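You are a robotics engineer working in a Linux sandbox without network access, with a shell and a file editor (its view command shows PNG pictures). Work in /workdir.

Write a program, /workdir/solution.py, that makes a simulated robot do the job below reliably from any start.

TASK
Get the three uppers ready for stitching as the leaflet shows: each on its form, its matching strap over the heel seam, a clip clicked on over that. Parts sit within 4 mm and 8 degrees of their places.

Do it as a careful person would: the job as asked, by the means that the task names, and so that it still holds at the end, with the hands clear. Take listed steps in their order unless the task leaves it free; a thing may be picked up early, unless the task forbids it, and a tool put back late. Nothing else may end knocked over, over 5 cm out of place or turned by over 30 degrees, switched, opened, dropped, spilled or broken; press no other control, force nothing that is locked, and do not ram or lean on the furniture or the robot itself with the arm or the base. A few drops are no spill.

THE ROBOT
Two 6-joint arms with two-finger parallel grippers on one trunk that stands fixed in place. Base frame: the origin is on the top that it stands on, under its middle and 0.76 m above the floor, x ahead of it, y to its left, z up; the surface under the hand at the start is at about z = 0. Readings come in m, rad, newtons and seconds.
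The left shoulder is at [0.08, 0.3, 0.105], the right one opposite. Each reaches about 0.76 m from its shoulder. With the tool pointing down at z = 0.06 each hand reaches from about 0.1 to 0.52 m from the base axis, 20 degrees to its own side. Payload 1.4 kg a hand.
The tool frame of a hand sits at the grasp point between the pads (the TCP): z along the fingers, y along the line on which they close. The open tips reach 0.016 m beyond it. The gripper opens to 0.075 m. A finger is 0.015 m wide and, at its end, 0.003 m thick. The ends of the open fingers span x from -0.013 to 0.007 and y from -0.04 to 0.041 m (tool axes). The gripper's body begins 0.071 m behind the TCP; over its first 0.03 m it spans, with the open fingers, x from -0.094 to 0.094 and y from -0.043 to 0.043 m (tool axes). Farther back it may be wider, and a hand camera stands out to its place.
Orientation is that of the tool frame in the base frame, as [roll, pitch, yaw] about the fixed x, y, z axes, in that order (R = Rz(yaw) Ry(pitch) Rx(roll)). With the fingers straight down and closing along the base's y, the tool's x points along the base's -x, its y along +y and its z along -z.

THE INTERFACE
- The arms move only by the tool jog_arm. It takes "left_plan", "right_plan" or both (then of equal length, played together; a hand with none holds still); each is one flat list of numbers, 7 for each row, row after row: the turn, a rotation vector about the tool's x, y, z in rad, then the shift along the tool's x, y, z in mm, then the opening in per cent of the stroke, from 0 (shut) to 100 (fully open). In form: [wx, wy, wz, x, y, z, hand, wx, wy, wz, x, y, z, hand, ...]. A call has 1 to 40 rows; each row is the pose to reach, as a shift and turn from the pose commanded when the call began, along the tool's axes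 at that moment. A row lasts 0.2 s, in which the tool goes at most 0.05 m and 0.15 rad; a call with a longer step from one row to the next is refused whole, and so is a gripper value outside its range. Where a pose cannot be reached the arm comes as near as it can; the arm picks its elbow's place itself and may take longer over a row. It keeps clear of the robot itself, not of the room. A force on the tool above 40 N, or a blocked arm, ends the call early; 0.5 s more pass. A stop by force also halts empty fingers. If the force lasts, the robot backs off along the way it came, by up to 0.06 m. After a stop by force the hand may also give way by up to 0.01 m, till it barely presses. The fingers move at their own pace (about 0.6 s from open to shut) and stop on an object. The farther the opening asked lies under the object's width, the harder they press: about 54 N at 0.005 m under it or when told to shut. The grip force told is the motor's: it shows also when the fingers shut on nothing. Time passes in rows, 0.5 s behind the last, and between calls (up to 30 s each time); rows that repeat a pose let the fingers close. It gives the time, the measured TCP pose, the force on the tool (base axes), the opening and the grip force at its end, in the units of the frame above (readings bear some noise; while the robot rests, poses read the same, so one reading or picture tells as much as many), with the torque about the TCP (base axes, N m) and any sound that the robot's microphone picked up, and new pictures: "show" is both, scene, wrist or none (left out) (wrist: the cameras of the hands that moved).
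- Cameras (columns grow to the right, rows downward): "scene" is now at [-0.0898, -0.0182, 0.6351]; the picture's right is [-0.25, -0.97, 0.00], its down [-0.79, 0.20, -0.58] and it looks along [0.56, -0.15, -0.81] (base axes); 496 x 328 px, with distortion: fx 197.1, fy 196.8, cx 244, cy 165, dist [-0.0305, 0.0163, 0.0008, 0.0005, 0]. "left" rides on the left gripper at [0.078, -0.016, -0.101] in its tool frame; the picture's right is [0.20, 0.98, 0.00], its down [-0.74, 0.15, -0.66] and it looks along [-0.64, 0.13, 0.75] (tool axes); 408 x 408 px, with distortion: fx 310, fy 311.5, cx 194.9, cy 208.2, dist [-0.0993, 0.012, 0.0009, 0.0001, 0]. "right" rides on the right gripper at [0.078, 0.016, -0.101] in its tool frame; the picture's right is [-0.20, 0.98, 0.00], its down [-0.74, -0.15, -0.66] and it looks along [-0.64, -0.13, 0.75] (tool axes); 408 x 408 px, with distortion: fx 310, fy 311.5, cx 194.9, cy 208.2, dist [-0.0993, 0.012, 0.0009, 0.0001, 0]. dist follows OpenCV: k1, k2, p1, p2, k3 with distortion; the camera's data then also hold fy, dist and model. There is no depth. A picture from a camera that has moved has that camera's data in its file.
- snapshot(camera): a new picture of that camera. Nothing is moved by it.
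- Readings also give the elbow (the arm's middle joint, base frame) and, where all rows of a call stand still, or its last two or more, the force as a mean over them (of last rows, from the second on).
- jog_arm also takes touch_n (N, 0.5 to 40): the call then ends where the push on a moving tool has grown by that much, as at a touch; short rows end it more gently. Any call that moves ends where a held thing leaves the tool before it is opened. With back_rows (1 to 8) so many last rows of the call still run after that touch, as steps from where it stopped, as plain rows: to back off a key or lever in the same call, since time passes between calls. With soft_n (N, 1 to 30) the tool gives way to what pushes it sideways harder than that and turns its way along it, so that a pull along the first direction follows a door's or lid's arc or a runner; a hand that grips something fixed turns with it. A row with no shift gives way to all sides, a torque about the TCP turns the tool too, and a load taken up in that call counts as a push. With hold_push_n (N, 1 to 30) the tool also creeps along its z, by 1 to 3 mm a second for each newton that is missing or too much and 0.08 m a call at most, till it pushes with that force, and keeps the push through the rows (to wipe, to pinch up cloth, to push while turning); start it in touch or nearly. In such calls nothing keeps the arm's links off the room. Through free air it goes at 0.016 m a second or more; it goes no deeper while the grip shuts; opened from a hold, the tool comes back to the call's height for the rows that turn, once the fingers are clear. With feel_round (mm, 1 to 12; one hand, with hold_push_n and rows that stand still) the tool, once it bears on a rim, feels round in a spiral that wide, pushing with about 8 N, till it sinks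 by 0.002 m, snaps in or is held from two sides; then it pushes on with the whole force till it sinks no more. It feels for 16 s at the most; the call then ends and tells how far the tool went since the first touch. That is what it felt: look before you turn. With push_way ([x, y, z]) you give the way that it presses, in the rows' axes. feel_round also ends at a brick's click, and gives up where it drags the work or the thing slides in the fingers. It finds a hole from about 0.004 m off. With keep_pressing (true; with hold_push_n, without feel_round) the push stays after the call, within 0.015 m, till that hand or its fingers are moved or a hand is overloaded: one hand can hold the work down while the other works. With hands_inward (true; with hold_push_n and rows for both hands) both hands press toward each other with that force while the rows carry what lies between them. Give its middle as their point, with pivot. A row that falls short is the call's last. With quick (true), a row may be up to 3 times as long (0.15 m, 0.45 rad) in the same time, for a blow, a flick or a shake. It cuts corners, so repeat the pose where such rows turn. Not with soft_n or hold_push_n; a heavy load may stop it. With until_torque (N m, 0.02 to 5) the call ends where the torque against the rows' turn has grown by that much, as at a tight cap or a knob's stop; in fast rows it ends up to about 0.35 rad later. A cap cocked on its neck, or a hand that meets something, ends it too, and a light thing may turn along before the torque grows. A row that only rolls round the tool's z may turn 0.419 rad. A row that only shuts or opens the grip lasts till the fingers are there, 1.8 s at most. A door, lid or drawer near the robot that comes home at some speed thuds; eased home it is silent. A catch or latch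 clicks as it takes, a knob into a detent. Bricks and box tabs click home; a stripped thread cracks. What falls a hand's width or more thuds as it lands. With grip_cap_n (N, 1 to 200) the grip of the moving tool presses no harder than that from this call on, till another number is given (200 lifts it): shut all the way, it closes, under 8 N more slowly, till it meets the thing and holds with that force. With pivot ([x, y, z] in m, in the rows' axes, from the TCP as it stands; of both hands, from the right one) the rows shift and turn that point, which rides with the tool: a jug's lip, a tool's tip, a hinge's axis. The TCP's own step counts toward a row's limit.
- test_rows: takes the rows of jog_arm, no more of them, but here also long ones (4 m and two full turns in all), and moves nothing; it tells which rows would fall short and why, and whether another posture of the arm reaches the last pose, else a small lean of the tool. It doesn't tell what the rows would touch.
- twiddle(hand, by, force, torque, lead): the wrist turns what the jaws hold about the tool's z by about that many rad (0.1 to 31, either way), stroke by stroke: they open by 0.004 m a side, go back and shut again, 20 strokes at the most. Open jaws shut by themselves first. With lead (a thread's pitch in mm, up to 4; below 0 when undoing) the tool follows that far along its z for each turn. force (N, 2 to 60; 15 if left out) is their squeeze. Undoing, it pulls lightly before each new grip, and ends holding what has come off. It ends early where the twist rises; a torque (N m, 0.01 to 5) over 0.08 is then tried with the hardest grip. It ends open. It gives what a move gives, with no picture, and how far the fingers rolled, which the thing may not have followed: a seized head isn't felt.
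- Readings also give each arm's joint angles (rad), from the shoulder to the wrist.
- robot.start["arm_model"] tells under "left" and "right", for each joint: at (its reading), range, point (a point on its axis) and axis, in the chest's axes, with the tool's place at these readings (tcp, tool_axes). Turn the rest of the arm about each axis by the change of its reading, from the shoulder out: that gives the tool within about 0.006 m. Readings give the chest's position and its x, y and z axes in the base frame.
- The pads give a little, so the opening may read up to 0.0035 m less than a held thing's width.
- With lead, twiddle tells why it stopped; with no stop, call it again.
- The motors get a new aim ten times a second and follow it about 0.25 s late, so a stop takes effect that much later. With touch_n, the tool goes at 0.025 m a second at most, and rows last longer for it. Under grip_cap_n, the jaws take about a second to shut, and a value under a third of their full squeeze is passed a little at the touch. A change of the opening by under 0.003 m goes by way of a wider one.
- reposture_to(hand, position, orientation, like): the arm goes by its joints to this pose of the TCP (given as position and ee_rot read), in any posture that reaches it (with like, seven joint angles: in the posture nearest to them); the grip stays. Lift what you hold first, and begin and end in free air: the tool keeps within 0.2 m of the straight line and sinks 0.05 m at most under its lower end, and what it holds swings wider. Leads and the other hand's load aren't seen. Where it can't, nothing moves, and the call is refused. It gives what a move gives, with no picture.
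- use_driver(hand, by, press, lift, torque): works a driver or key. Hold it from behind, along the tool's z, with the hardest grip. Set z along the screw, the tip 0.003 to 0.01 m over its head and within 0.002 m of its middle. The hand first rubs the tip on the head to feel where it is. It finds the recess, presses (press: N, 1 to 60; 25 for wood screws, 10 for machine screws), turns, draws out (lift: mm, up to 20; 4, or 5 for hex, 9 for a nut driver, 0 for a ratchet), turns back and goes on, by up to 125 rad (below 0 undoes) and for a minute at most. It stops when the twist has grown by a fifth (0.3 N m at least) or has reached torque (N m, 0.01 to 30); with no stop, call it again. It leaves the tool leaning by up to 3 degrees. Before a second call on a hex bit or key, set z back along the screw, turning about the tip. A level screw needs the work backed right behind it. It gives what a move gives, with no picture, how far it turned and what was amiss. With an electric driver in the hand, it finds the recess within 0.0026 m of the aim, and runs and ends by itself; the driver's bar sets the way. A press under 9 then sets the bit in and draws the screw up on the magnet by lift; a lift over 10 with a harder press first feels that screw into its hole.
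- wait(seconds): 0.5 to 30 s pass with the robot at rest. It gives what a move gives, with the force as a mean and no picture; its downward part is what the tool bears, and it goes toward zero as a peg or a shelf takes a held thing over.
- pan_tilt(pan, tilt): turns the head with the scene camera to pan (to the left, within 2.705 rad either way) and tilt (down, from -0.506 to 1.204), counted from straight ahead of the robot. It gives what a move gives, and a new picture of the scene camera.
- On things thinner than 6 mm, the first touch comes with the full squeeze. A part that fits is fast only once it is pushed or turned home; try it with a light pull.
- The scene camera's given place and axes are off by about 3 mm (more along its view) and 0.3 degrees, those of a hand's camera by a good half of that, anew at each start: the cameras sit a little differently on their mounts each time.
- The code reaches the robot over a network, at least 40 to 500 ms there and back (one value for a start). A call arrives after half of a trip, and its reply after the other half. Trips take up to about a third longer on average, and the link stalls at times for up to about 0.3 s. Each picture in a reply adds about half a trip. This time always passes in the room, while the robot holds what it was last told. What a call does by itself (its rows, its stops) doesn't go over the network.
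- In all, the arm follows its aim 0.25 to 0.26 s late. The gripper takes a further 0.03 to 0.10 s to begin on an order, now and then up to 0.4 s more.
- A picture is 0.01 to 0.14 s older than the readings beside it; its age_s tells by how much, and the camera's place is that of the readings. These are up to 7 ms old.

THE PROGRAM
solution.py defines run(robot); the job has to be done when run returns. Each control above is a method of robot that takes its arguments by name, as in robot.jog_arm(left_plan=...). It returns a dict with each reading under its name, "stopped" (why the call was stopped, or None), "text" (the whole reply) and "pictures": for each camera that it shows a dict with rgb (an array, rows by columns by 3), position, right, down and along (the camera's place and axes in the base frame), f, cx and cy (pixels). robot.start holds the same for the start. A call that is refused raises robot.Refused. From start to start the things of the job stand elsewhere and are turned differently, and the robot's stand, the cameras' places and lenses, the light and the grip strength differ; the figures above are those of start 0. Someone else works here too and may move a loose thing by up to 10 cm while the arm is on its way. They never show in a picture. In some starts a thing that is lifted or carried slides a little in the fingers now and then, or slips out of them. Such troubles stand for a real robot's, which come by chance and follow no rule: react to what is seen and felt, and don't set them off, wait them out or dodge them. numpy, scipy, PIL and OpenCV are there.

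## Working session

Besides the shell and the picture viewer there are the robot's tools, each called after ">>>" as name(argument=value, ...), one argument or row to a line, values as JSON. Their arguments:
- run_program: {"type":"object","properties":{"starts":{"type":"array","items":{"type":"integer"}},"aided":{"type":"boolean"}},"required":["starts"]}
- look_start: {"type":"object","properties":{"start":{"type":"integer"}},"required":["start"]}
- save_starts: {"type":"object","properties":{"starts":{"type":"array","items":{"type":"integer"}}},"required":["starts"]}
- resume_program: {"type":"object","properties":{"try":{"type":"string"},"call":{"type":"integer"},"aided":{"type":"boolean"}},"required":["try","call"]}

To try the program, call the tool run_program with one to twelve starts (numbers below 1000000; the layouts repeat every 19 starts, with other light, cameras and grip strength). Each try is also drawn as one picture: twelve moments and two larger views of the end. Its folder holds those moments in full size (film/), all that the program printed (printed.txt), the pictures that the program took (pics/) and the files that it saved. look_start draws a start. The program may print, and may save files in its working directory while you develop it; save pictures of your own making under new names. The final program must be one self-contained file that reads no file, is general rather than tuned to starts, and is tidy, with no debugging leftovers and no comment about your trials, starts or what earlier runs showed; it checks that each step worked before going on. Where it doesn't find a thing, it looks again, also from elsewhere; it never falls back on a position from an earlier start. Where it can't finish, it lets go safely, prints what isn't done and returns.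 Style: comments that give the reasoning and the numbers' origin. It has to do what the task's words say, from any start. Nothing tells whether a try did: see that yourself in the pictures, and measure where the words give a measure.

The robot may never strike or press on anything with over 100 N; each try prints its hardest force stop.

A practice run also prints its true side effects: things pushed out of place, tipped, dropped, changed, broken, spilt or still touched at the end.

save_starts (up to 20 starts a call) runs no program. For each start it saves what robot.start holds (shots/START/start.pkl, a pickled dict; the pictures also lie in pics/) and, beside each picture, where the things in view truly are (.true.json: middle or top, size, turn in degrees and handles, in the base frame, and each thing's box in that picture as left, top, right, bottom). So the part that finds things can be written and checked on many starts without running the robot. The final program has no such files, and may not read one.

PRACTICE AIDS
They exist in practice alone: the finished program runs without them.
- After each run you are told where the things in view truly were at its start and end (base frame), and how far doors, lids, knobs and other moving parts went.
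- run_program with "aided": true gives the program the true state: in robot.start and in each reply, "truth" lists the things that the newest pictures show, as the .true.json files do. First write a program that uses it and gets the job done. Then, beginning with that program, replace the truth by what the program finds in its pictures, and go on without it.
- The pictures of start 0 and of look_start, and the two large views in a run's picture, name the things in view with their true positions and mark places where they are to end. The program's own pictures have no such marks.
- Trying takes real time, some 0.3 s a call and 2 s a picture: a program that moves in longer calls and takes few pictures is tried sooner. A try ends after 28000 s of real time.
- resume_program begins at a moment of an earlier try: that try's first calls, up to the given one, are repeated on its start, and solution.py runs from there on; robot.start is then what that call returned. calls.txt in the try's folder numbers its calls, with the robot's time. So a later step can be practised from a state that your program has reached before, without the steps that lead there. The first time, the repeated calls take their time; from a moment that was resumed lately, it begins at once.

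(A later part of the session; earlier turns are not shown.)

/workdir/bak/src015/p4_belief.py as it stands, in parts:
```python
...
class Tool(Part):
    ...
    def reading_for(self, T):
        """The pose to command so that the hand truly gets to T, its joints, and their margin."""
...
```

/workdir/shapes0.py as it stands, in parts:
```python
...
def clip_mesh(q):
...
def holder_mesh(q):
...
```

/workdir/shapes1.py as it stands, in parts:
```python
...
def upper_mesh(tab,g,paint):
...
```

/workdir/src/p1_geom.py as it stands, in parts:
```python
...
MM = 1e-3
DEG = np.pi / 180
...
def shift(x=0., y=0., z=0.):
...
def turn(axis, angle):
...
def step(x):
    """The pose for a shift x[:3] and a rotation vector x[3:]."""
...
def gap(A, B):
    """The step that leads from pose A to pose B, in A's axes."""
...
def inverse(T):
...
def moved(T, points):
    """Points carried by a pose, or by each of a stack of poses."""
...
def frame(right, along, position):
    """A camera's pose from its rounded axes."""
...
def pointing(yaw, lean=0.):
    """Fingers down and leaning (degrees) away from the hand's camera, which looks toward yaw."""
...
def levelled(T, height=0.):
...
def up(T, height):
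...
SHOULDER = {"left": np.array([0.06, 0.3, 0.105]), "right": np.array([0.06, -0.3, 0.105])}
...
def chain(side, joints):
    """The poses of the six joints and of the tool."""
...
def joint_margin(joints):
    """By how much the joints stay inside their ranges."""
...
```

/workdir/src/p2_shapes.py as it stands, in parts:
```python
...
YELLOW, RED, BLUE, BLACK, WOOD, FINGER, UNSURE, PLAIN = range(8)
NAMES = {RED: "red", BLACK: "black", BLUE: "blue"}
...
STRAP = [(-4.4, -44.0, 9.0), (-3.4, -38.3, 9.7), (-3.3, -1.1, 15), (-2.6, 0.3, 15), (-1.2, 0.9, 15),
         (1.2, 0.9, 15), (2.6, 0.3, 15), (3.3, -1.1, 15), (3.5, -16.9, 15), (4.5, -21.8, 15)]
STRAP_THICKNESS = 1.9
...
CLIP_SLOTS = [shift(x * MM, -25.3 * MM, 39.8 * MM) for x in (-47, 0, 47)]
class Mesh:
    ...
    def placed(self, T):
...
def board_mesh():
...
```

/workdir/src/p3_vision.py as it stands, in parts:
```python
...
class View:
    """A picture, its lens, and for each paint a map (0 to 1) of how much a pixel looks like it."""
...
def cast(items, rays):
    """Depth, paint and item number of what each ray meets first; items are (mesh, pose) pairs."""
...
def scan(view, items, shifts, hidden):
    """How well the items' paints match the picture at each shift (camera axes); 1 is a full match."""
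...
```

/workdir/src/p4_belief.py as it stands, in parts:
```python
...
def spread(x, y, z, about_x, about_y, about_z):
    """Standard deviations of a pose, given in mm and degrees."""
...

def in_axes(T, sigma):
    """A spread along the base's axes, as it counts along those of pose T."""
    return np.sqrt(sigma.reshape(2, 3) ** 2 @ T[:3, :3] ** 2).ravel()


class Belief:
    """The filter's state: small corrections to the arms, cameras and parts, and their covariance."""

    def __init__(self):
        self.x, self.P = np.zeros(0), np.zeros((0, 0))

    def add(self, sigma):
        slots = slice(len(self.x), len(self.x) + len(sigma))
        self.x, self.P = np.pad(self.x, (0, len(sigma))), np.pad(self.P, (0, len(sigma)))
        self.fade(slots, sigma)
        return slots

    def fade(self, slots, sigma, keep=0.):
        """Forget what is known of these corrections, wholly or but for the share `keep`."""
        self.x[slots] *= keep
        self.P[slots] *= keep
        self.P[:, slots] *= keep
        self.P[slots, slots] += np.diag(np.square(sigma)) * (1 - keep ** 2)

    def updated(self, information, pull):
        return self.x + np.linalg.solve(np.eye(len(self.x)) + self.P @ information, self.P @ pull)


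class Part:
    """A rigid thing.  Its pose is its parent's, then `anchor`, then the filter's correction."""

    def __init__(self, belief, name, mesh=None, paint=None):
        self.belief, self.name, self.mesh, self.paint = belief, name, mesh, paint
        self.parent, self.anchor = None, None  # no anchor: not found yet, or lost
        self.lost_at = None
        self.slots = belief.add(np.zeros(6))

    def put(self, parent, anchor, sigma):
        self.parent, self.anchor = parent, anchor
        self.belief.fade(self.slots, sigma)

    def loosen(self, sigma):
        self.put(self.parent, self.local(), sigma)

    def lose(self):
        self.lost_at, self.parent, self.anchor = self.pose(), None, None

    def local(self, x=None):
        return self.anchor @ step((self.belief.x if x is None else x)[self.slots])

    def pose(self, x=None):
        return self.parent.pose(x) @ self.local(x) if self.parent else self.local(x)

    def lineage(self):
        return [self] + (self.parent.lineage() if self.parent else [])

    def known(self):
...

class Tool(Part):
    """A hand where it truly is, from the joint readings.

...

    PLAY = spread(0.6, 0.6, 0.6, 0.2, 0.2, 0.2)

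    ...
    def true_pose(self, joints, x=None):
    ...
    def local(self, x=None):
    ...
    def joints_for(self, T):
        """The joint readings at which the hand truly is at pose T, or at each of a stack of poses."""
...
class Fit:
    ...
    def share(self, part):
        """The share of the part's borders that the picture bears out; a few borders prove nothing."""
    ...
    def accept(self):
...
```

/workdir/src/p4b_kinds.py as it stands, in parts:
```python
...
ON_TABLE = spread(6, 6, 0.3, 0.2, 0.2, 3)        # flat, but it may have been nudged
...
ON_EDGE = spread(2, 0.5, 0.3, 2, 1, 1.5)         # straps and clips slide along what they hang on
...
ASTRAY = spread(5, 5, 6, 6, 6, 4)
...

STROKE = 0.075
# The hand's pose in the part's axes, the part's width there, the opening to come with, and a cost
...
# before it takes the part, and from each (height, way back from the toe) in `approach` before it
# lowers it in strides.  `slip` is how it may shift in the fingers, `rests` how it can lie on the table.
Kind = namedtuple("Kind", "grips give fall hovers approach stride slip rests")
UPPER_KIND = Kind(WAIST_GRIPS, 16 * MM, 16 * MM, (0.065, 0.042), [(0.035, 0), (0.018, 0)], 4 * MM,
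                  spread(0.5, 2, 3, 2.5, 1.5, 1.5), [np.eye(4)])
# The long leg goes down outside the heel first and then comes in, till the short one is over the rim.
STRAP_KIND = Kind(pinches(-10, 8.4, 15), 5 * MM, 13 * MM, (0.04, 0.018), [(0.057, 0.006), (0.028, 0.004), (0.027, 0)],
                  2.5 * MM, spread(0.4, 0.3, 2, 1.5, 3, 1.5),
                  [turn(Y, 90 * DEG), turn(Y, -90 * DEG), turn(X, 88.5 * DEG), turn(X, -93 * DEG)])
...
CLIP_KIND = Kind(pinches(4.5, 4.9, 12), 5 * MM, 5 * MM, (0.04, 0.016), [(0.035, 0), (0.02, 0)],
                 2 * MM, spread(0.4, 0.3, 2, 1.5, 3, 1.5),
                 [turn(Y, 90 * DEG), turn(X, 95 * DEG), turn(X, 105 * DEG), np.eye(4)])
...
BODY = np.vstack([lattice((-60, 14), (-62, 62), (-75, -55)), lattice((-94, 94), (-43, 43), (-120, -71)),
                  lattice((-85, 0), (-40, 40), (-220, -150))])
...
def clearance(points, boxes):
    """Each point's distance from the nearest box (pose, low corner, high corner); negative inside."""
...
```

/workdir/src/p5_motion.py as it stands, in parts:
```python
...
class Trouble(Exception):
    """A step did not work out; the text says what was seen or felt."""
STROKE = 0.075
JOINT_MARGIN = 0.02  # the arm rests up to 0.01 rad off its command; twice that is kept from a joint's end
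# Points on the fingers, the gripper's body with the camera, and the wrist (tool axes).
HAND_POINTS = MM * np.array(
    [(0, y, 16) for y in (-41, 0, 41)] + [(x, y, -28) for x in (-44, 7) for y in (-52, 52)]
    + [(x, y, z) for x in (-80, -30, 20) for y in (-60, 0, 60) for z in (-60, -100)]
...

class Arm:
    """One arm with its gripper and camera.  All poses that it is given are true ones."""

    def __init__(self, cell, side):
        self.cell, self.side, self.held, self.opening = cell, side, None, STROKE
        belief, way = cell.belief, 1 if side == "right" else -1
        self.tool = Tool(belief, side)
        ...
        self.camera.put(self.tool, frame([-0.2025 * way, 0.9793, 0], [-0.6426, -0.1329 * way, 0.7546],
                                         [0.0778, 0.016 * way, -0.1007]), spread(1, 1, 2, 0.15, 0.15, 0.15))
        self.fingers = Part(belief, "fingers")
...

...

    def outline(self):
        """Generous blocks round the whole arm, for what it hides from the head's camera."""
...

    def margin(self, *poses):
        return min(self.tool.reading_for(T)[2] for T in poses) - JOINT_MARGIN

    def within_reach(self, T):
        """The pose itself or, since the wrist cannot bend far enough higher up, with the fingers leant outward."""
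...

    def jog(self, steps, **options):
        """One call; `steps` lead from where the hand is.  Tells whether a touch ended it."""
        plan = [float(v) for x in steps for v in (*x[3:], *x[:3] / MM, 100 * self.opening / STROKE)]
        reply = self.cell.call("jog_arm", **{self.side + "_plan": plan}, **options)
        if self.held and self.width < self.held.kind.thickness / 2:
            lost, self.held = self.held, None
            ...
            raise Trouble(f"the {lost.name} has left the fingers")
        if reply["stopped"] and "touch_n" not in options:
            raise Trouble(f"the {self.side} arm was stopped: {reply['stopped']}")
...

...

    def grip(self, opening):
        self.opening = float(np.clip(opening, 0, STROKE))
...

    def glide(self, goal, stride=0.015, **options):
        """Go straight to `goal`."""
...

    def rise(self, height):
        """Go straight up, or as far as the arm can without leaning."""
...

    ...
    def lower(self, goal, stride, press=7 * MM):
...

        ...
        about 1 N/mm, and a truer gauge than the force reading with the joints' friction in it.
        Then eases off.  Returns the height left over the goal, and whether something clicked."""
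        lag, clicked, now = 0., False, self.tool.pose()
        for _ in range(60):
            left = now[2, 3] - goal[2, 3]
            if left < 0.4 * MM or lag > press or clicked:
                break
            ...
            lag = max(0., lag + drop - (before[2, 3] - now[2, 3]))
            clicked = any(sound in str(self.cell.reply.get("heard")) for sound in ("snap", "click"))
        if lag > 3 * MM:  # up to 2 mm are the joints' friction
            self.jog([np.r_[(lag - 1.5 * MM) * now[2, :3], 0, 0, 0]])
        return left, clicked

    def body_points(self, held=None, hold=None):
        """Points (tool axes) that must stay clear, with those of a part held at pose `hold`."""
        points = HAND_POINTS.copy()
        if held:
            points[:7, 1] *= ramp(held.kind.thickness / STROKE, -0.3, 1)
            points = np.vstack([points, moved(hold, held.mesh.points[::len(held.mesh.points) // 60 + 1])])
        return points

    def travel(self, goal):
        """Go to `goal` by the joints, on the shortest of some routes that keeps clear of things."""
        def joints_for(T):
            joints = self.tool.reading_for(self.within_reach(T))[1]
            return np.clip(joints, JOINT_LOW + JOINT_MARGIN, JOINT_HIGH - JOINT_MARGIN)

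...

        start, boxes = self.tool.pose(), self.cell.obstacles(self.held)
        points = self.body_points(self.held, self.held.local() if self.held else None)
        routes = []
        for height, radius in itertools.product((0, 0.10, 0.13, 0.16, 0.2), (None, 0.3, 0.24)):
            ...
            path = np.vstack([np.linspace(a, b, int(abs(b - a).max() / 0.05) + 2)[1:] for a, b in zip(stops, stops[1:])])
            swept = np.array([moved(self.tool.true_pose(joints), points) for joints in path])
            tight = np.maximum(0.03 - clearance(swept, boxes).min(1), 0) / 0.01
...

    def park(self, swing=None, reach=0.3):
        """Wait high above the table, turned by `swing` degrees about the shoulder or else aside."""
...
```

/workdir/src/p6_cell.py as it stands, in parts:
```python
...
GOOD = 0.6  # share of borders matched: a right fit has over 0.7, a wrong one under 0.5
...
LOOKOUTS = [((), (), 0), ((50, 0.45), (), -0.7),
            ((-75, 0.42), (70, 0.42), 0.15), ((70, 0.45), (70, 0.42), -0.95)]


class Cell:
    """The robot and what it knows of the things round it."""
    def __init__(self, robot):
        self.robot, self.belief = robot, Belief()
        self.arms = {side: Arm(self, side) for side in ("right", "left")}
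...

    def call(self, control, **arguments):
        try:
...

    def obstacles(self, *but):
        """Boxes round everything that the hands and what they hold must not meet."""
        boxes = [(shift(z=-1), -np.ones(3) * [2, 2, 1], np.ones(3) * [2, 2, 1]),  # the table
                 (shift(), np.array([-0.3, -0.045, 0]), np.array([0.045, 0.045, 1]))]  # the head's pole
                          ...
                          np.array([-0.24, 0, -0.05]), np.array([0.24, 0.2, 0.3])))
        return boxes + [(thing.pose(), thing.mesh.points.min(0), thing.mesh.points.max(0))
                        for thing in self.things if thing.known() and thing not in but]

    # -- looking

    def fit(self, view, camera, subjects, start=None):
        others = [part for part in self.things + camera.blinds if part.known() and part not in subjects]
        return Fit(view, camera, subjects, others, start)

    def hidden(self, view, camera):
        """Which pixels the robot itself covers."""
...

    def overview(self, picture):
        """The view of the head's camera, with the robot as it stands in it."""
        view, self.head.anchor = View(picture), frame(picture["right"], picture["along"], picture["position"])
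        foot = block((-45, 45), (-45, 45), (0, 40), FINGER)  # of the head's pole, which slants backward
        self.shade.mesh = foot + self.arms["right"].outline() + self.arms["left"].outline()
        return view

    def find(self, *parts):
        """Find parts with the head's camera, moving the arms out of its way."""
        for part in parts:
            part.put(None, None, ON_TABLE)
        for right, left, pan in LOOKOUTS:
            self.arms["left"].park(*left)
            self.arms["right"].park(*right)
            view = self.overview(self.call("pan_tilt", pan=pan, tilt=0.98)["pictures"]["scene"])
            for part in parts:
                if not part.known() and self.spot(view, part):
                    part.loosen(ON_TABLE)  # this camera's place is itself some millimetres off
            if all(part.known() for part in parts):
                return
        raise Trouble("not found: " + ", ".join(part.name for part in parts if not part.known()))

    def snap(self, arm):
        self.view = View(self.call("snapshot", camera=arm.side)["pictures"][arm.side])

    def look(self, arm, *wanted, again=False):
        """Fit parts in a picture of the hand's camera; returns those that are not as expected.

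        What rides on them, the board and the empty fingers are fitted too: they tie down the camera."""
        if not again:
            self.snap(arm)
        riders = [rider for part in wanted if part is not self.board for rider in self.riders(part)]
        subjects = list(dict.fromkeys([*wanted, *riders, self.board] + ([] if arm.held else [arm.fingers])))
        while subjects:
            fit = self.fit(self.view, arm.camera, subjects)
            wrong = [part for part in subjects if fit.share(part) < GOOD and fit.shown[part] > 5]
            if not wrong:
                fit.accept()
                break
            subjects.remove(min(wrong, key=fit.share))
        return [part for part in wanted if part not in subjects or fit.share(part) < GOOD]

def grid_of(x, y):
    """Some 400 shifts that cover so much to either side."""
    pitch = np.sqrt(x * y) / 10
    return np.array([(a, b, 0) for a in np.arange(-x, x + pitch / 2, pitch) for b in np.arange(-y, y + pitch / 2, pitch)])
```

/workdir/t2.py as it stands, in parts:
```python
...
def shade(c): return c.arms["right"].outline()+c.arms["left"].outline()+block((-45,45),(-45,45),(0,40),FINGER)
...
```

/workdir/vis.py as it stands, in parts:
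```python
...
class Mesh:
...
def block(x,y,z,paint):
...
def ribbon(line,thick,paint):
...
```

```bash
cd /workdir && python3 - <<'E'
def sub(f,a,b):
    s=open(f).read(); assert s.count(a)==1,(f,a,s.count(a)); open(f,'w').write(s.replace(a,b))
def between(f,a,b,new):
    s=open(f).read(); i=s.index(a); j=s.index(b,i) if b else len(s); open(f,'w').write(s[:i]+new+s[j:])
f='src/p4_belief.py'
between(f,'def in_axes','class Belief','')
between(f,'    def add(self, sigma):','    def updated','''    def add(self, sigma):
        slots = slice(len(self.x), len(self.x) + len(sigma))
        self.x, self.P = np.pad(self.x, (0, len(sigma))), np.pad(self.P, (0, len(sigma)))
        self.fade(slots, np.diag(sigma))
        return slots

    def fade(self, slots, root, keep=0.):
        """Forget what is known of these corrections, but for the share `keep`; `root` is that of their covariance."""
        self.x[slots] *= keep
        self.P[slots] *= keep
        self.P[:, slots] *= keep
        self.P[slots, slots] += root @ root.T * (1 - keep ** 2)

''')
between(f,'class Part:','    def local','''class Part:
    """A rigid thing.  Its pose is its parent's, then `anchor`, then the filter's correction."""

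    def __init__(self, belief, name, mesh=None, paint=None, kind=None):
        self.belief, self.name, self.mesh, self.paint, self.kind = belief, name, mesh, paint, kind
        self.parent, self.anchor, self.lost_at = None, None, None  # no anchor: not found yet, or lost
        self.slots, self.sigma = belief.add(np.zeros(6)), np.zeros(6)

    def put(self, parent, anchor, sigma):
        """`sigma` tells how far it may be off, along and about the parent's axes."""
        self.parent, self.anchor, self.sigma = parent, anchor, sigma
        self.belief.fade(self.slots, np.kron(np.eye(2), anchor[:3, :3].T) * sigma)

    def loosen(self, sigma=None):
        """Allow for its having moved since the last picture."""
        self.put(self.parent, self.local(), self.sigma if sigma is None else sigma)

    def lose(self):
        if self.known():
            self.lost_at = self.pose()
        self.parent, self.anchor = None, None

''')
sub(f,'PLAY = spread(0.6, 0.6, 0.6, 0.2, 0.2, 0.2)','PLAY = np.diag(spread(0.6, 0.6, 0.6, 0.2, 0.2, 0.2))')
f='src/p4b_kinds.py'
sub(f,"`slip` is how it may shift in the fingers, `rests`","`slip` is how it may shift in the hand, `rests`")
sub(f,'spread(0.5, 2, 3, 2.5, 1.5, 1.5)','spread(2, 0.5, 3, 1.5, 2.5, 1.5)')

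f='src/p5_motion.py'
between(f,'STROKE = 0.075','class Arm:','''JOINT_MARGIN = 0.02  # the arm rests up to 0.01 rad off its command; twice that is kept from a joint's end


''')
sub(f,'''        self.cell, self.side, self.held, self.opening = cell, side, None, STROKE
''','''        self.cell, self.side, self.opening = cell, side, STROKE
        self.held, self.span = None, 0.  # the part in the fingers, and its width there
''')
sub(f,'spread(1, 1, 2, 0.15, 0.15, 0.15))','spread(1.5, 1, 1.6, 0.15, 0.15, 0.15))')
between(f,'    def margin(self','    def within_reach','''    def margin(self, T):
        return joint_margin(self.tool.joints_for(T)) - JOINT_MARGIN

''')
between(f,'        if self.held and self.width <','        if reply["stopped"] and','''        if self.held and self.width < self.span / 2:
            lost, self.held = self.held, None
            lost.lose()
            raise Trouble(f"the {lost.name} has left the fingers")
''')
between(f,'    def jog(self','        plan = ','''    def jog(self, steps):
        """One call; `steps` lead from where the hand is."""
''')
sub(f,'''plan}, **options)''','''plan})''')
between(f,'        if reply["stopped"] and','    def grip','''        if reply["stopped"]:
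            raise Trouble(f"the {self.side} arm was stopped: {reply['stopped']}")

    def follow(self, readings):
        """Rows count from the hand's reading, so the arm's lag never adds up from call to call."""
        readings = list(readings) + [readings[-1]]  # the last row lets the arm come to rest
        for k in range(0, len(readings), 30):
            self.jog([gap(self.reading, T) for T in readings[k:k + 30]])

''')
between(f,'    def glide','    def rise','''    def glide(self, goal, stride=0.015):
        """Go straight to `goal`."""
        if self.margin(goal) < -JOINT_MARGIN:
            raise Trouble(f"the {self.side} arm cannot reach the pose")
        way = gap(self.reading, chain(self.side, self.tool.joints_for(goal))[-1])
        rows = int(max(np.linalg.norm(way[:3]) / stride, np.linalg.norm(way[3:]) / 0.08)) + 1
        self.follow([self.reading @ step(way * (k + 1) / rows) for k in range(rows)])

''')
between(f,'        Then eases off.','        for _ in range(60)','''        Then eases off.  Returns the height left over the goal."""
        lag, clicks, now = 0., self.cell.clicks, self.tool.pose()
''')
sub(f,'or lag > press or clicked:','or lag > press or self.cell.clicks > clicks:')
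between(f,'            clicked = any(','        if lag > 3','')
between(f,'        return left, clicked','    def travel','''        return left

    def draw_up(self, height, across):
        """Go up in short calls that sway 1.2 mm to either side along `across`.

        Rubbing steadily on one side, a strap would lift its upper's heel till the wall wedges
        between its legs; at each change of side the heel drops back."""
        start = self.tool.pose()
        for k in range(1, round(height / (3 * MM)) + 1):
            goal = up(shift(*across * 1.2 * MM * (-1) ** k) @ start, 3 * MM * k)
            self.jog([gap(self.tool.pose(), goal)])

''')
sub(f,'joints = self.tool.reading_for(self.within_reach(T))[1]','joints = self.tool.joints_for(self.within_reach(T))')
sub(f,'''        points = self.body_points(self.held, self.held.local() if self.held else None)
''','''        points = np.vstack([BODY[::2], self.fingers.mesh.points])
        if self.held:
            mesh = self.held.mesh
            points = np.vstack([points, moved(self.held.local(), mesh.points[::len(mesh.points) // 60 + 1])])
''')
sub(f,'swept = np.array([moved(self.tool.true_pose(joints), points) for joints in path])','swept = moved(np.array([self.tool.true_pose(joints) for joints in path]), points)')
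sub(f,'''    def park(self''','''    def gaze(self, point, distance, yaws):
        """Bring the camera so far from the point, looking toward the first of the yaws (degrees) that it can."""
        boxes = self.cell.obstacles()
        for yaw, lean in itertools.product(yaws, (10, 0, 20, -10, 30)):
            # The point then shows a little below the picture's middle, clear of the open fingers.
            T = shift(*point) @ pointing(yaw, lean) @ shift(0.01, 0, 0.12 - distance)
            if self.margin(T) > 0.02 and clearance(moved(T, BODY), boxes).min() > 0.015:
                self.opening = STROKE
                self.travel(T)
                return True
        return False

    def park(self''')

f='src/p6_cell.py'
between(f,'GOOD = ','# Swing','''GOOD = 0.55  # share of borders matched: a right fit has over 0.7, in deep shade 0.58; a wrong one under 0.5
# Where to look for a part: at `poses` on a parent, each moved by the level `shifts`, within `sigma`.
Guess = namedtuple("Guess", "parent sigma poses shifts")
''')
between(f,'        self.robot, self.belief = robot','    def call(','''        belief = Belief()
        self.robot, self.belief, self.clicks = robot, belief, 0
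        self.arms = {side: Arm(self, side) for side in ("right", "left")}
        self.head, self.shade = Part(belief, "head camera"), Part(belief, "robot")
        self.shade.anchor, self.head.blinds = np.eye(4), [self.shade]
        self.board = Part(belief, "board", board_mesh(), WOOD)
        self.holder = Part(belief, "holder", holder_mesh(), WOOD)
        self.uppers = {paint: Part(belief, f"{name} upper", upper_mesh(paint), paint, UPPER_KIND)
                       for paint, name in NAMES.items()}
        self.straps = {paint: Part(belief, f"{name} strap", ribbon(STRAP, STRAP_THICKNESS, paint), paint, STRAP_KIND)
                       for paint, name in NAMES.items()}
        self.clips = [Part(belief, "clip", clip_mesh(), YELLOW, CLIP_KIND) for _ in CLIP_SLOTS]
        self.things = [self.board, self.holder, *self.uppers.values(), *self.straps.values(), *self.clips]
        for clip, slot in zip(self.clips, CLIP_SLOTS):
            clip.put(self.holder, slot, ON_EDGE)
        self.read(robot.start)

    def read(self, reply):
        self.reply = reply
        self.clicks += any(sound in str(reply.get("heard")) for sound in ("snap", "click"))
        for arm in self.arms.values():
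            arm.read(reply)

''')
between(f,'    def obstacles','        boxes = [','''    def others(self, part):
        """The known things, but for this part and what it carries."""
        return [thing for thing in self.things if thing.known() and part not in thing.lineage()]

    def fixtures(self):
        """Boxes (pose, low corner, high corner) round what is never moved."""
''')
between(f,'        return boxes + [(thing.pose()','    # -- looking','''        return boxes

    def obstacles(self, but=None):
        return self.fixtures() + [(thing.pose(), thing.mesh.points.min(0), thing.mesh.points.max(0))
                                  for thing in self.others(but)]

''')
between(f,'    def hidden(self','    def overview','''    def covered(self, view, camera, parts, paints):
        """Which pixels show one of these paints on one of these parts."""
        grid = np.stack(np.meshgrid(*[np.arange(1, size, 3) for size in view.size]), -1)
        back = inverse(camera.pose())
        paint = cast([(part.mesh, back @ part.pose()) for part in parts], view.rays(grid))[1]
        mask = np.isin(paint, paints).reshape(grid.shape[:2]).astype(np.uint8)
        return cv2.resize(mask, tuple(view.size), interpolation=cv2.INTER_NEAREST)

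    def blobs(self, view, camera, part, size):
        """Where patches (`size` px or more) of the part's paint lie that no known thing explains."""
        known = self.covered(view, camera, self.others(part) + camera.blinds + [self.shade], [part.paint, FINGER])
        blobs = cv2.GaussianBlur(view.maps[part.paint] * (1 - cv2.dilate(known, np.ones((5, 5)))), (0, 0), size / 2)
        v, u = np.nonzero((blobs == cv2.dilate(blobs, np.ones((17, 17)))) & (blobs > 0.25))
        rays, eye = view.rays(np.c_[u, v][np.argsort(-blobs[v, u])]), camera.pose()
        depth = cast([(thing.mesh, inverse(eye) @ thing.pose()) for thing in self.others(part)], rays)[0]
        depth = np.minimum(depth, eye[2, 3] / np.maximum(-rays @ eye[2, :3], 1e-3))  # or the table
        # The patch is on the part, about half its lying height before what is behind it.
        depth -= 0.02 if part.kind in (None, UPPER_KIND) else 0.005
        spots = moved(eye, rays * depth[:, None])
        return [spot for spot in spots if spot[0] > -0.05 and np.linalg.norm(spot - SHOULDER["right"]) < 0.82]

    def search(self, view, camera, part, guesses):
        """Fit the likeliest poses of each guess and keep the best, if it is convincing.

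        With no sigma in a guess, the part is where it was and the camera is not."""
        riders, hidden = self.riders(part), self.covered(view, camera, camera.blinds, [FINGER]) > 0

        def match(T, shifts, x=None):
            back, shifts = inverse(camera.pose(x)), shifts @ levelled(T)[:3, :3].T
            items = [(part.mesh, back @ T)] + [(rider.mesh, back @ T @ rider.local()) for rider in riders]
            scores = scan(view, items, shifts @ back[:3, :3].T, hidden)
            return scores.max(), shift(*shifts[scores.argmax()]) @ T

        # The head's camera shows so few borders that the painted areas must bear them out; near by,
        # a strap seen on edge has hardly any area.
        before, rated, least = (part.parent, part.anchor, part.sigma), [], 0.35 if camera is self.head else -0.1
        for parent, sigma, poses, shifts in guesses:
            base = parent.pose() if parent else np.eye(4)
            hits = sorted((match(base @ T, shifts) for T in poses), key=lambda hit: -hit[0])
            for area, T in hits[:5 if len(guesses) < 3 else 2]:
                if area > least - 0.25:
                    if sigma is not None:
                        part.put(parent, inverse(base) @ T, sigma)
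                    fit = self.fit(view, camera, [part], inverse(camera.pose()) @ T if sigma is None else None)
                    area = match(part.pose(fit.x), np.zeros((1, 3)), fit.x)[0]
                    if fit.share(part) > GOOD and area > least:
                        rating = (area + 0.5) * fit.share(part) * (0.85 if sigma is ASTRAY else 1)  # it fits anything
                        rated.append((rating, (parent, part.anchor, sigma), fit))
        part.parent, part.anchor, part.sigma = before
        if rated:
            _, found, fit = max(rated, key=lambda choice: choice[0])
            if found[2] is not None:
                part.put(*found)
            fit.accept()
        return bool(rated)

    def spot(self, view, part):
        """Look for a part all over the table in a picture of the head's camera."""
        # Board and holder must be within the right arm's reach; the left can hand uppers on to it.
        spots = [spot for spot in self.blobs(view, self.head, part, 7)
                 if part.kind or np.linalg.norm(spot - SHOULDER["right"]) < 0.6]
        poses = [shift(*spot[:2]) @ turn(Z, yaw * DEG) for spot in spots[:5] for yaw in range(0, 360, 15)]
        # The blob may lie anywhere on the part.
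        return self.search(view, self.head, part, [Guess(None, ON_TABLE, poses, grid_of(*part.mesh.points.max(0)[:2]))])

''')
between(f,'    def overview','def grid_of','''    def overview(self, picture):
        """The view of the head's camera, with the robot as it stands in it."""
        view, self.head.anchor = View(picture), frame(picture["right"], picture["along"], picture["position"])
        self.shade.mesh = POLE + self.arms["right"].outline() + self.arms["left"].outline()
        return view

    def find(self, *parts):
        """Find big parts with the head's camera, moving the arms out of its way; tells whether all were."""
        for right, left, pan in LOOKOUTS:
            self.arms["left"].park(*left)
            self.arms["right"].park(*right)
            view = self.overview(self.call("pan_tilt", pan=pan, tilt=0.98)["pictures"]["scene"])
            for part in parts:
                if not part.known() and self.spot(view, part):
                    part.loosen()  # this camera's place is itself some millimetres off
            if all(part.known() for part in parts):
                return True
        return False

    def snap(self, arm):
        self.view = View(self.call("snapshot", camera=arm.side)["pictures"][arm.side])
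        self.shade.mesh = POLE + self.arms["right"].outline(1) + self.arms["left"].outline(1)

    def look(self, arm, *wanted, again=False):
        """Fit parts in a picture of the hand's camera; returns those that are not as expected.

        What rides on them, the board and the empty fingers are fitted too: they tie down the camera."""
        if not again:
            self.snap(arm)
        riders = [rider for part in wanted if part is not self.board for rider in self.riders(part)]
        subjects = list(dict.fromkeys([*wanted, *riders, self.board] + ([] if arm.held else [arm.fingers])))
        missing = []
        while subjects:
            fit = self.fit(self.view, arm.camera, subjects)
            # A part that shows only a few borders cannot be judged; that will do for a rider.
            wrong = [part for part in subjects if fit.share(part) < GOOD and (fit.shown[part] > 11 or part in wanted)]
            if not wrong:
                fit.accept()
                break
            missing.append(min(wrong, key=fit.share))
            subjects.remove(missing[-1])
        return missing


''')
sub(f,'''class Cell:''','''POLE = block((-45, 45), (-45, 45), (0, 40), FINGER)  # the foot of the head's pole, which slants backward


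class Cell:''')
sub(f,'((70, 0.45), (70, 0.42), -0.95)]\n\n\nPOLE','((70, 0.45), (70, 0.42), -0.95)]\nPOLE')
sub(f,'''def grid_of(x, y):
    """Some 400 shifts that cover so much to either side."""
    pitch = np.sqrt(x * y) / 10''','''def grid_of(x, y):
    """Up to some 400 shifts that cover so much to either side."""
    pitch = max(np.sqrt(x * y) / 10, 1.5 * MM)''')
f='src/p5_motion.py'
between(f,'    def outline(self)','    def margin','''    def outline(self, links=6):
        """Generous blocks round the arm's first links, for what it hides in the pictures."""
        _, shoulder, elbow, wrist, _, _, tool = chain(self.side, self.tool.joints)
        blocks = [((-50, 50), (-50, 50), (-105, 45), shift(*SHOULDER[self.side])),
                  ((-42, 42), (-50, 50), (-42, 305), shoulder), ((-95, 10), (-45, 45), (0, 280), elbow),
                  ((-90, 45), (-50, 50), (-35, 115), wrist), ((-85, 100), (-65, 65), (-170, -55), tool),
                  ((-50, 12), (-55, 55), (-55, 20), tool)]
        return functools.reduce(Mesh.__add__, [block(x, y, z, FINGER).placed(T) for x, y, z, T in blocks[:links]])

''')
E
```

```text
(no output)
```

```bash
cd /workdir; ls; wc -l src/*; cat src/p1_geom.py src/p2_shapes.py
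```

```text
ba.py
bak
build.py
dbg.py
dev.py
dry.py
dryall.sh
errmodel.py
ev.sh
ex1.py
ex2.py
ex3.py
ex4.py
fing_fit.pkl
fing_fit2.pkl
fit_fing.py
fit_fing2.py
fit_holder.py
fit_shape.py
fit_up.py
holder_fit.pkl
kin.py
lay.py
lib0.py
lib1.py
main.py
mont.py
off.py
pics
replay.py
runs
shapes0.py
shapes1.py
shots
show.py
solution.py
src
start0
t1.py
t2.py
t3.py
t4.py
t5.py
t6.py
t7.py
up_fit.pkl
v
vis.py
  139 src/p1_geom.py
  154 src/p2_shapes.py
  183 src/p3_vision.py
  190 src/p4_belief.py
  126 src/p4b_kinds.py
  192 src/p5_motion.py
  191 src/p6_cell.py
  337 src/p7_job.py
 1512 total
"""Put three uppers on their forms, hang the matching strap over each heel seam, clip it on.

The parts fit with about a millimetre of play, while the arm's readings are off by several
millimetres and degrees.  So nothing is done by the readings alone: models of the parts are
fitted to the colour borders in the pictures, and one Kalman filter keeps the arms' errors
and the parts' poses together.  Every step is checked in a new picture before the next.

Lengths are in m and angles in rad unless marked.  A pose is a 4 x 4 matrix.
"""
import functools
import itertools
from collections import namedtuple

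import cv2
import numpy as np
from scipy.interpolate import CubicSpline
from scipy.spatial.transform import Rotation

MM = 1e-3
DEG = np.pi / 180
X, Y, Z = range(3)


# ------------------------------------------------------------------------------------ poses

def shift(x=0., y=0., z=0.):
    T = np.eye(4)
    T[:3, 3] = x, y, z
    return T


def turn(axis, angle):
    T = np.eye(4)
    a, b = (axis + 1) % 3, (axis + 2) % 3
    T[a, a] = T[b, b] = np.cos(angle)
    T[b, a] = np.sin(angle)
    T[a, b] = -T[b, a]
    return T


def step(x):
    """The pose for a shift x[:3] and a rotation vector x[3:]."""
    T = shift(*x[:3])
    T[:3, :3] = cv2.Rodrigues(np.asarray(x[3:], float))[0]
    return T


def gap(A, B):
    """The step that leads from pose A to pose B, in A's axes."""
    D = inverse(A) @ B
    return np.r_[D[:3, 3], Rotation.from_matrix(D[:3, :3]).as_rotvec()]


def inverse(T):
    back = np.eye(4)
    back[:3, :3] = T[:3, :3].T
    back[:3, 3] = -T[:3, :3].T @ T[:3, 3]
    return back


def moved(T, points):
    """Points carried by a pose, or by each of a stack of poses."""
    offset = T[:3, 3] if T.ndim == 2 else T[..., None, :3, 3]
    return np.asarray(points, float) @ T[..., :3, :3].swapaxes(-1, -2) + offset


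def frame(right, along, position):
    """A camera's pose from its rounded axes."""
    u, _, v = np.linalg.svd(np.c_[right, np.cross(along, right), along])
    T = shift(*position)
    T[:3, :3] = u @ v
    return T


def pointing(yaw, lean=0.):
    """Fingers down and leaning (degrees) away from the hand's camera, which looks toward yaw."""
    return turn(Z, yaw * DEG) @ turn(Y, np.pi - lean * DEG)


def heading(T):
    return np.arctan2(T[1, 0], T[0, 0])


def levelled(T, height=0.):
    return shift(T[0, 3], T[1, 3], height) @ turn(Z, heading(T))


def up(T, height):
    return shift(z=height) @ T


def apart(A, B):
    """The distance and the angle between two poses."""
    return np.linalg.norm(gap(A, B).reshape(2, 3), axis=1)


def ramp(x, low, high):
    return np.clip((x - low) / (high - low), 0, 1)


# ------------------------------------------------------------------------------- kinematics
# Link lengths and joint ranges as robot.start["arm_model"] gives them, without its fixed joint.

UPPER_ARM, FOREARM, FOREARM_BEND, WRIST, HAND, CRANK = 0.264, 0.25224, 0.24017, 0.07395, 0.1663, 0.044
# An elbow within 0.25 rad of straight counts as out of reach: there the tool is hard to steer.
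JOINT_LOW = np.array([-2.583, -1.536, FOREARM_BEND + 0.25, -1.536, -1.536, -2.059])
JOINT_HIGH = np.array([3.019, 2.059, 3.054, 1.536, 1.536, 2.059])
SHOULDER = {"left": np.array([0.06, 0.3, 0.105]), "right": np.array([0.06, -0.3, 0.105])}
LINKS = [((0, 0, 0), Z), ((0.02, 0, 0), Y), ((0, 0, UPPER_ARM), Y), ((-0.06, 0, 0.245), Y),
         ((0, 0, WRIST), X), ((0, 0, 0), Z)]


def chain(side, joints):
    """The poses of the six joints and of the tool."""
    poses = [shift(*SHOULDER[side])]
    for (offset, axis), angle in zip(LINKS, joints):
        poses.append(poses[-1] @ shift(*offset) @ turn(axis, angle))
    return poses[1:] + [poses[-1] @ shift(CRANK, 0, HAND)]


def solve_joints(side, T):
    """The joint angles for a tool pose, or for each of a stack of poses."""
    x, y, z = np.moveaxis(T[..., :3, :] @ [-CRANK, 0, -HAND, 1] - SHOULDER[side], -1, 0)  # the wrist
    swing = np.arctan2(y, x)
    pitch = np.arctan2(np.cos(swing) * T[..., 0, 2] + np.sin(swing) * T[..., 1, 2], T[..., 2, 2]) % (2 * np.pi)
    aside = [np.cos(swing) * T[..., 1, axis] - np.sin(swing) * T[..., 0, axis] for axis in (X, Y, Z)]
    out, high = np.hypot(x, y) - 0.02 - WRIST * np.sin(pitch), z - WRIST * np.cos(pitch)
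    bend = np.arccos(np.clip((out ** 2 + high ** 2 - UPPER_ARM ** 2 - FOREARM ** 2) / (2 * UPPER_ARM * FOREARM), -1, 1))
    shoulder = np.arctan2(out, high) - np.arctan2(FOREARM * np.sin(bend), UPPER_ARM + FOREARM * np.cos(bend))
    elbow = bend + FOREARM_BEND
    return np.stack([swing, shoulder, elbow, pitch - shoulder - elbow,
                     -np.arcsin(np.clip(aside[Z], -1, 1)), np.arctan2(aside[X], aside[Y])], -1)


def joint_margin(joints):
    """By how much the joints stay inside their ranges."""
    return np.minimum(joints - JOINT_LOW, JOINT_HIGH - joints).min(-1)


# ----------------------------------------------------------------------------------- shapes
# All sizes (mm) were measured by fitting these meshes to pictures of the hand cameras.
# Each part's y points toward the toe when it is in its place, its z up.

# Paints.  UNSURE may look like wood or black: the holder's mirroring plate, and the tan, shaded
# inside of an upper.  PLAIN is any other colour.
YELLOW, RED, BLUE, BLACK, WOOD, FINGER, UNSURE, PLAIN = range(8)
NAMES = {RED: "red", BLACK: "black", BLUE: "blue"}
SIZE = {RED: 0.972, BLACK: 1.0, BLUE: 1.028}  # sizes 36, 37 and 38, by their lengths

# Round an upper of size 37, from the heel: foot x, y; rim x, y, z; then the two inner control
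# points of the wall's Bezier curve: out and up from the foot, out and down from the rim.
UPPER = np.array([
    [-1.3, -119.8, -2.0, -120.2, 55.2, 0.4, 18.1, -0.6, 17.8],
    [16.2, -113.5, 15.0, -114.2, 55.0, -0.1, 18.1, -0.1, 17.7],
    [24.9, -95.8, 22.6, -97.1, 51.9, -0.4, 18.0, 1.8, 17.8],
    [26.9, -65.6, 24.0, -71.7, 45.6, -0.3, 16.9, 1.3, 15.9],
    [28.3, -25.6, 24.3, -41.2, 39.8, -0.4, 15.7, 2.5, 13.1],
    [33.9, 14.6, 25.5, -11.1, 36.3, -0.7, 15.3, 3.5, 8.8],
    [37.6, 49.2, 24.8, 16.2, 34.6, -0.1, 15.5, 6.9, 5.1],
    [28.9, 85.5, 18.1, 37.1, 34.8, 0.1, 15.8, 17.0, 3.8],
    [12.6, 110.1, 7.7, 47.5, 35.9, 0.7, 16.7, 27.0, 1.9],
    [-5.8, 118.9, -3.0, 50.6, 36.0, 1.1, 19.0, 32.4, 0.5],
    [-22.7, 112.5, -12.9, 47.8, 36.0, 1.3, 18.0, 27.0, 1.0],
    [-36.8, 88.6, -23.3, 37.8, 35.6, 0.4, 15.0, 16.0, 2.8],
    [-41.8, 51.7, -27.9, 17.8, 34.8, -0.1, 14.9, 5.7, 3.6],
    [-33.8, 16.8, -25.7, -9.6, 36.8, -0.8, 15.1, 2.0, 8.0],
    [-26.4, -23.7, -24.7, -39.4, 40.5, -0.4, 15.7, 1.1, 13.0],
    [-28.5, -64.5, -26.6, -70.7, 45.9, 0.0, 16.9, 0.6, 16.0],
    [-28.1, -95.5, -26.0, -97.1, 51.8, 0.1, 18.0, 0.8, 18.0],
    [-19.1, -113.5, -18.7, -114.0, 54.9, 0.4, 18.1, -0.2, 17.9]])
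WALL = 2.3
# Round the foot of its form, in the seated upper's axes; and the form's inset at each height.
FORM = np.array([
    [-3.4, -114.7], [12.3, -110.3], [20.6, -94.8], [22.7, -65.8], [24.2, -25.6], [29.9, 15.0],
    [33.6, 48.6], [24.7, 83.8], [9.3, 106.3], [-5.6, 113.9], [-19.1, 108.5], [-32.2, 86.2],
    [-37.2, 50.9], [-29.5, 17.6], [-22.6, -22.4], [-24.7, -62.9], [-24.8, -92.7], [-17.9, -108.9]])
FORM_INSET = [(0, 0), (0.6, 3.4), (3.3, 8.9), (10.6, 15.4)]
# The centre lines of a strap and of half a clip: y, z and width, from the inside of the fold.
STRAP = [(-4.4, -44.0, 9.0), (-3.4, -38.3, 9.7), (-3.3, -1.1, 15), (-2.6, 0.3, 15), (-1.2, 0.9, 15),
         (1.2, 0.9, 15), (2.6, 0.3, 15), (3.3, -1.1, 15), (3.5, -16.9, 15), (4.5, -21.8, 15)]
STRAP_THICKNESS = 1.9
CLIP = [(7.0, -16.5, 13), (5.7, -10.7, 13), (5.7, -1.2, 13), (5.1, 0.2, 13), (3.7, 0.8, 13)]
# Cuts through a finger in tool axes: z, x from and to, y from and to (from the pad).
FINGER_CUTS = [(-55.5, -56, 6.9, 3.5, 25.9), (-28.3, -43.7, 6.9, 1.8, 14.4), (-11.7, -28.9, 6.9, 0.9, 7.6),
               (0.8, -17.5, 6.9, 0.1, 5.5), (13.9, -5.7, 6.9, 0, 3.1), (15.9, -3.8, 6.6, 0.1, 2.6)]

BOARD_TOP = 12.1
# Where the uppers sit on the board: 115.3 apart, red on the left, their heels in one line.
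SEAT = {paint: shift(((k - 1) * 115.3 + 2) * MM, 113 * (SIZE[paint] - 1) * MM, BOARD_TOP * MM)
        for k, paint in enumerate([RED, BLACK, BLUE])}
# Where straps hang on the holder's plate and clips sit on its rail.
STRAP_SLOTS = [shift(x * MM, 25.1 * MM, 63.7 * MM) for x in (-47, 0, 47)]
CLIP_SLOTS = [shift(x * MM, -25.3 * MM, 39.8 * MM) for x in (-47, 0, 47)]


class Mesh:
    """A closed surface of painted triangles."""

    def __init__(self, points, faces, paint):
        self.points, self.faces, self.paint = points, faces, paint
        edges = np.sort(np.concatenate([faces[:, [0, 1]], faces[:, [1, 2]], faces[:, [2, 0]]]), 1)
        order = np.lexsort(edges.T)
        self.edges = edges[order][::2]
        self.sides = np.tile(np.arange(len(faces)), 3)[order].reshape(-1, 2)  # an edge's two faces

    def __add__(self, other):
        return Mesh(np.vstack([self.points, other.points]),
                    np.vstack([self.faces, other.faces + len(self.points)]), np.r_[self.paint, other.paint])

    def placed(self, T):
        return Mesh(moved(T, self.points), self.faces, self.paint)


def loft(rings, paint, hoop=False):
    """A skin over rings of points (mm), capped at both ends or closed to a hoop."""
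    rings = np.asarray(rings, float) * MM
    count, size, _ = rings.shape
    points = rings.reshape(-1, 3)
    bands = count if hoop else count - 1
    band, k = np.divmod(np.arange(bands * size), size)
    a, b, c, d = [(band + i) % count * size + (k + j) % size for i in (0, 1) for j in (0, 1)]
    faces = np.vstack([np.c_[a, b, d], np.c_[a, d, c]])
    paints = np.tile(np.broadcast_to(paint, bands)[band], 2)
    if not hoop:
        k, last, hub = np.arange(size), (count - 1) * size, np.full(size, len(points))
        faces = np.vstack([faces, np.c_[(k + 1) % size, k, hub], np.c_[last + k, last + (k + 1) % size, hub + 1]])
        points = np.vstack([points, rings[0].mean(0), rings[-1].mean(0)])
        paints = np.r_[paints, [paint] * 2 * size]
    return Mesh(points, faces if np.linalg.det(points[faces]).sum() > 0 else faces[:, ::-1], paints)


def block(x, y, z, paint=PLAIN):
    return loft([[(x[0], y[0], h), (x[1], y[0], h), (x[1], y[1], h), (x[0], y[1], h)] for h in z], paint)


def ribbon(line, thickness, paint):
    across = np.gradient(np.array(line)[:, :2], axis=0)[:, ::-1] * [-1, 1]
    across *= thickness / 2 / np.linalg.norm(across, axis=1)[:, None]
    return loft([[(-w / 2, y + a, z + b), (w / 2, y + a, z + b), (w / 2, y - a, z - b), (-w / 2, y - a, z - b)]
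                 for (y, z, w), (a, b) in zip(line, across)], paint)


def smoothed(table, factor):
    spline = CubicSpline(np.arange(len(table) + 1), np.vstack([table, table[:1]]), bc_type="periodic")
    return spline(np.arange(len(table) * factor) / factor)


def outward(ring):
    along = np.roll(ring, -1, 0) - np.roll(ring, 1, 0)
    return np.c_[along[:, 1], -along[:, 0], 0 * along[:, 0]] / np.hypot(along[:, 0], along[:, 1])[:, None]


def upper_mesh(paint):
    t = smoothed(UPPER, 4)
    up = np.array([0, 0, 1.])
    foot, rim = np.c_[t[:, :2], 0 * t[:, 0]], t[:, 2:5]
    low = foot + outward(foot) * t[:, 5:6] + up * t[:, 6:7]
    high = rim + outward(rim) * t[:, 7:8] - up * t[:, 8:9]
    outside = [(1 - v) ** 3 * foot + 3 * v * (1 - v) ** 2 * low + 3 * v * v * (1 - v) * high + v ** 3 * rim
               for v in (0, 0.15, 0.3, 0.5, 0.7, 0.85, 1)]
    edge = [rim - outward(rim) * WALL * part + up * z for part, z in [(0.3, 0.9), (0.7, 0.9), (1, 0), (1, -1.3)]]
    lining = [outside[3] - outward(foot) * WALL - 2 * up, foot - outward(foot) * WALL]
    shell = loft(np.array(outside + edge + lining) * SIZE[paint], [paint] * 10 + [UNSURE] * 2 + [paint], hoop=True)
    return shell + loft([lining[1][::2] * SIZE[paint] + up * z for z in (0, 0.1)], UNSURE)


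def board_mesh():
    mesh = block((-180, 180), (-165, 140), (0, BOARD_TOP - 0.2))
    for paint, seat in SEAT.items():
        foot = np.c_[smoothed(FORM, 3) * SIZE[paint], np.zeros(3 * len(FORM))]
        mesh += loft([foot - outward(foot) * inset + [0, 0, z] for inset, z in FORM_INSET], WOOD).placed(seat)
        tag = block((-23.8, 20), (-152.6, -136.8), (BOARD_TOP - 0.1, BOARD_TOP + 0.1), paint)
        mesh += tag.placed(shift(seat[0, 3]))
    return mesh


def holder_mesh():
    return (block((-75, 75), (-50, 50), (0, 11.1), WOOD) + block((-70.3, 70.3), (-29, -21.8), (10, 39.8), WOOD)
            + block((-70.5, 70.5), (23.8, 26.3), (10, 63.7), UNSURE))


def clip_mesh():
    bow = [(-y, z, w) for y, z, w in CLIP] + CLIP[::-1]
    return ribbon(bow, 1.8, YELLOW) + block((-6, 6), (-2.45, 2.45), (0.8, 14.9), YELLOW)


def fingers_mesh(width):
    one, other = [loft([[(a, way * c, z), (b, way * c, z), (b, way * d, z), (a, way * d, z)]
                        for z, a, b, c, d in FINGER_CUTS], FINGER).placed(shift(0, way * width / 2))
                  for way in (1, -1)]
    return one + other
```

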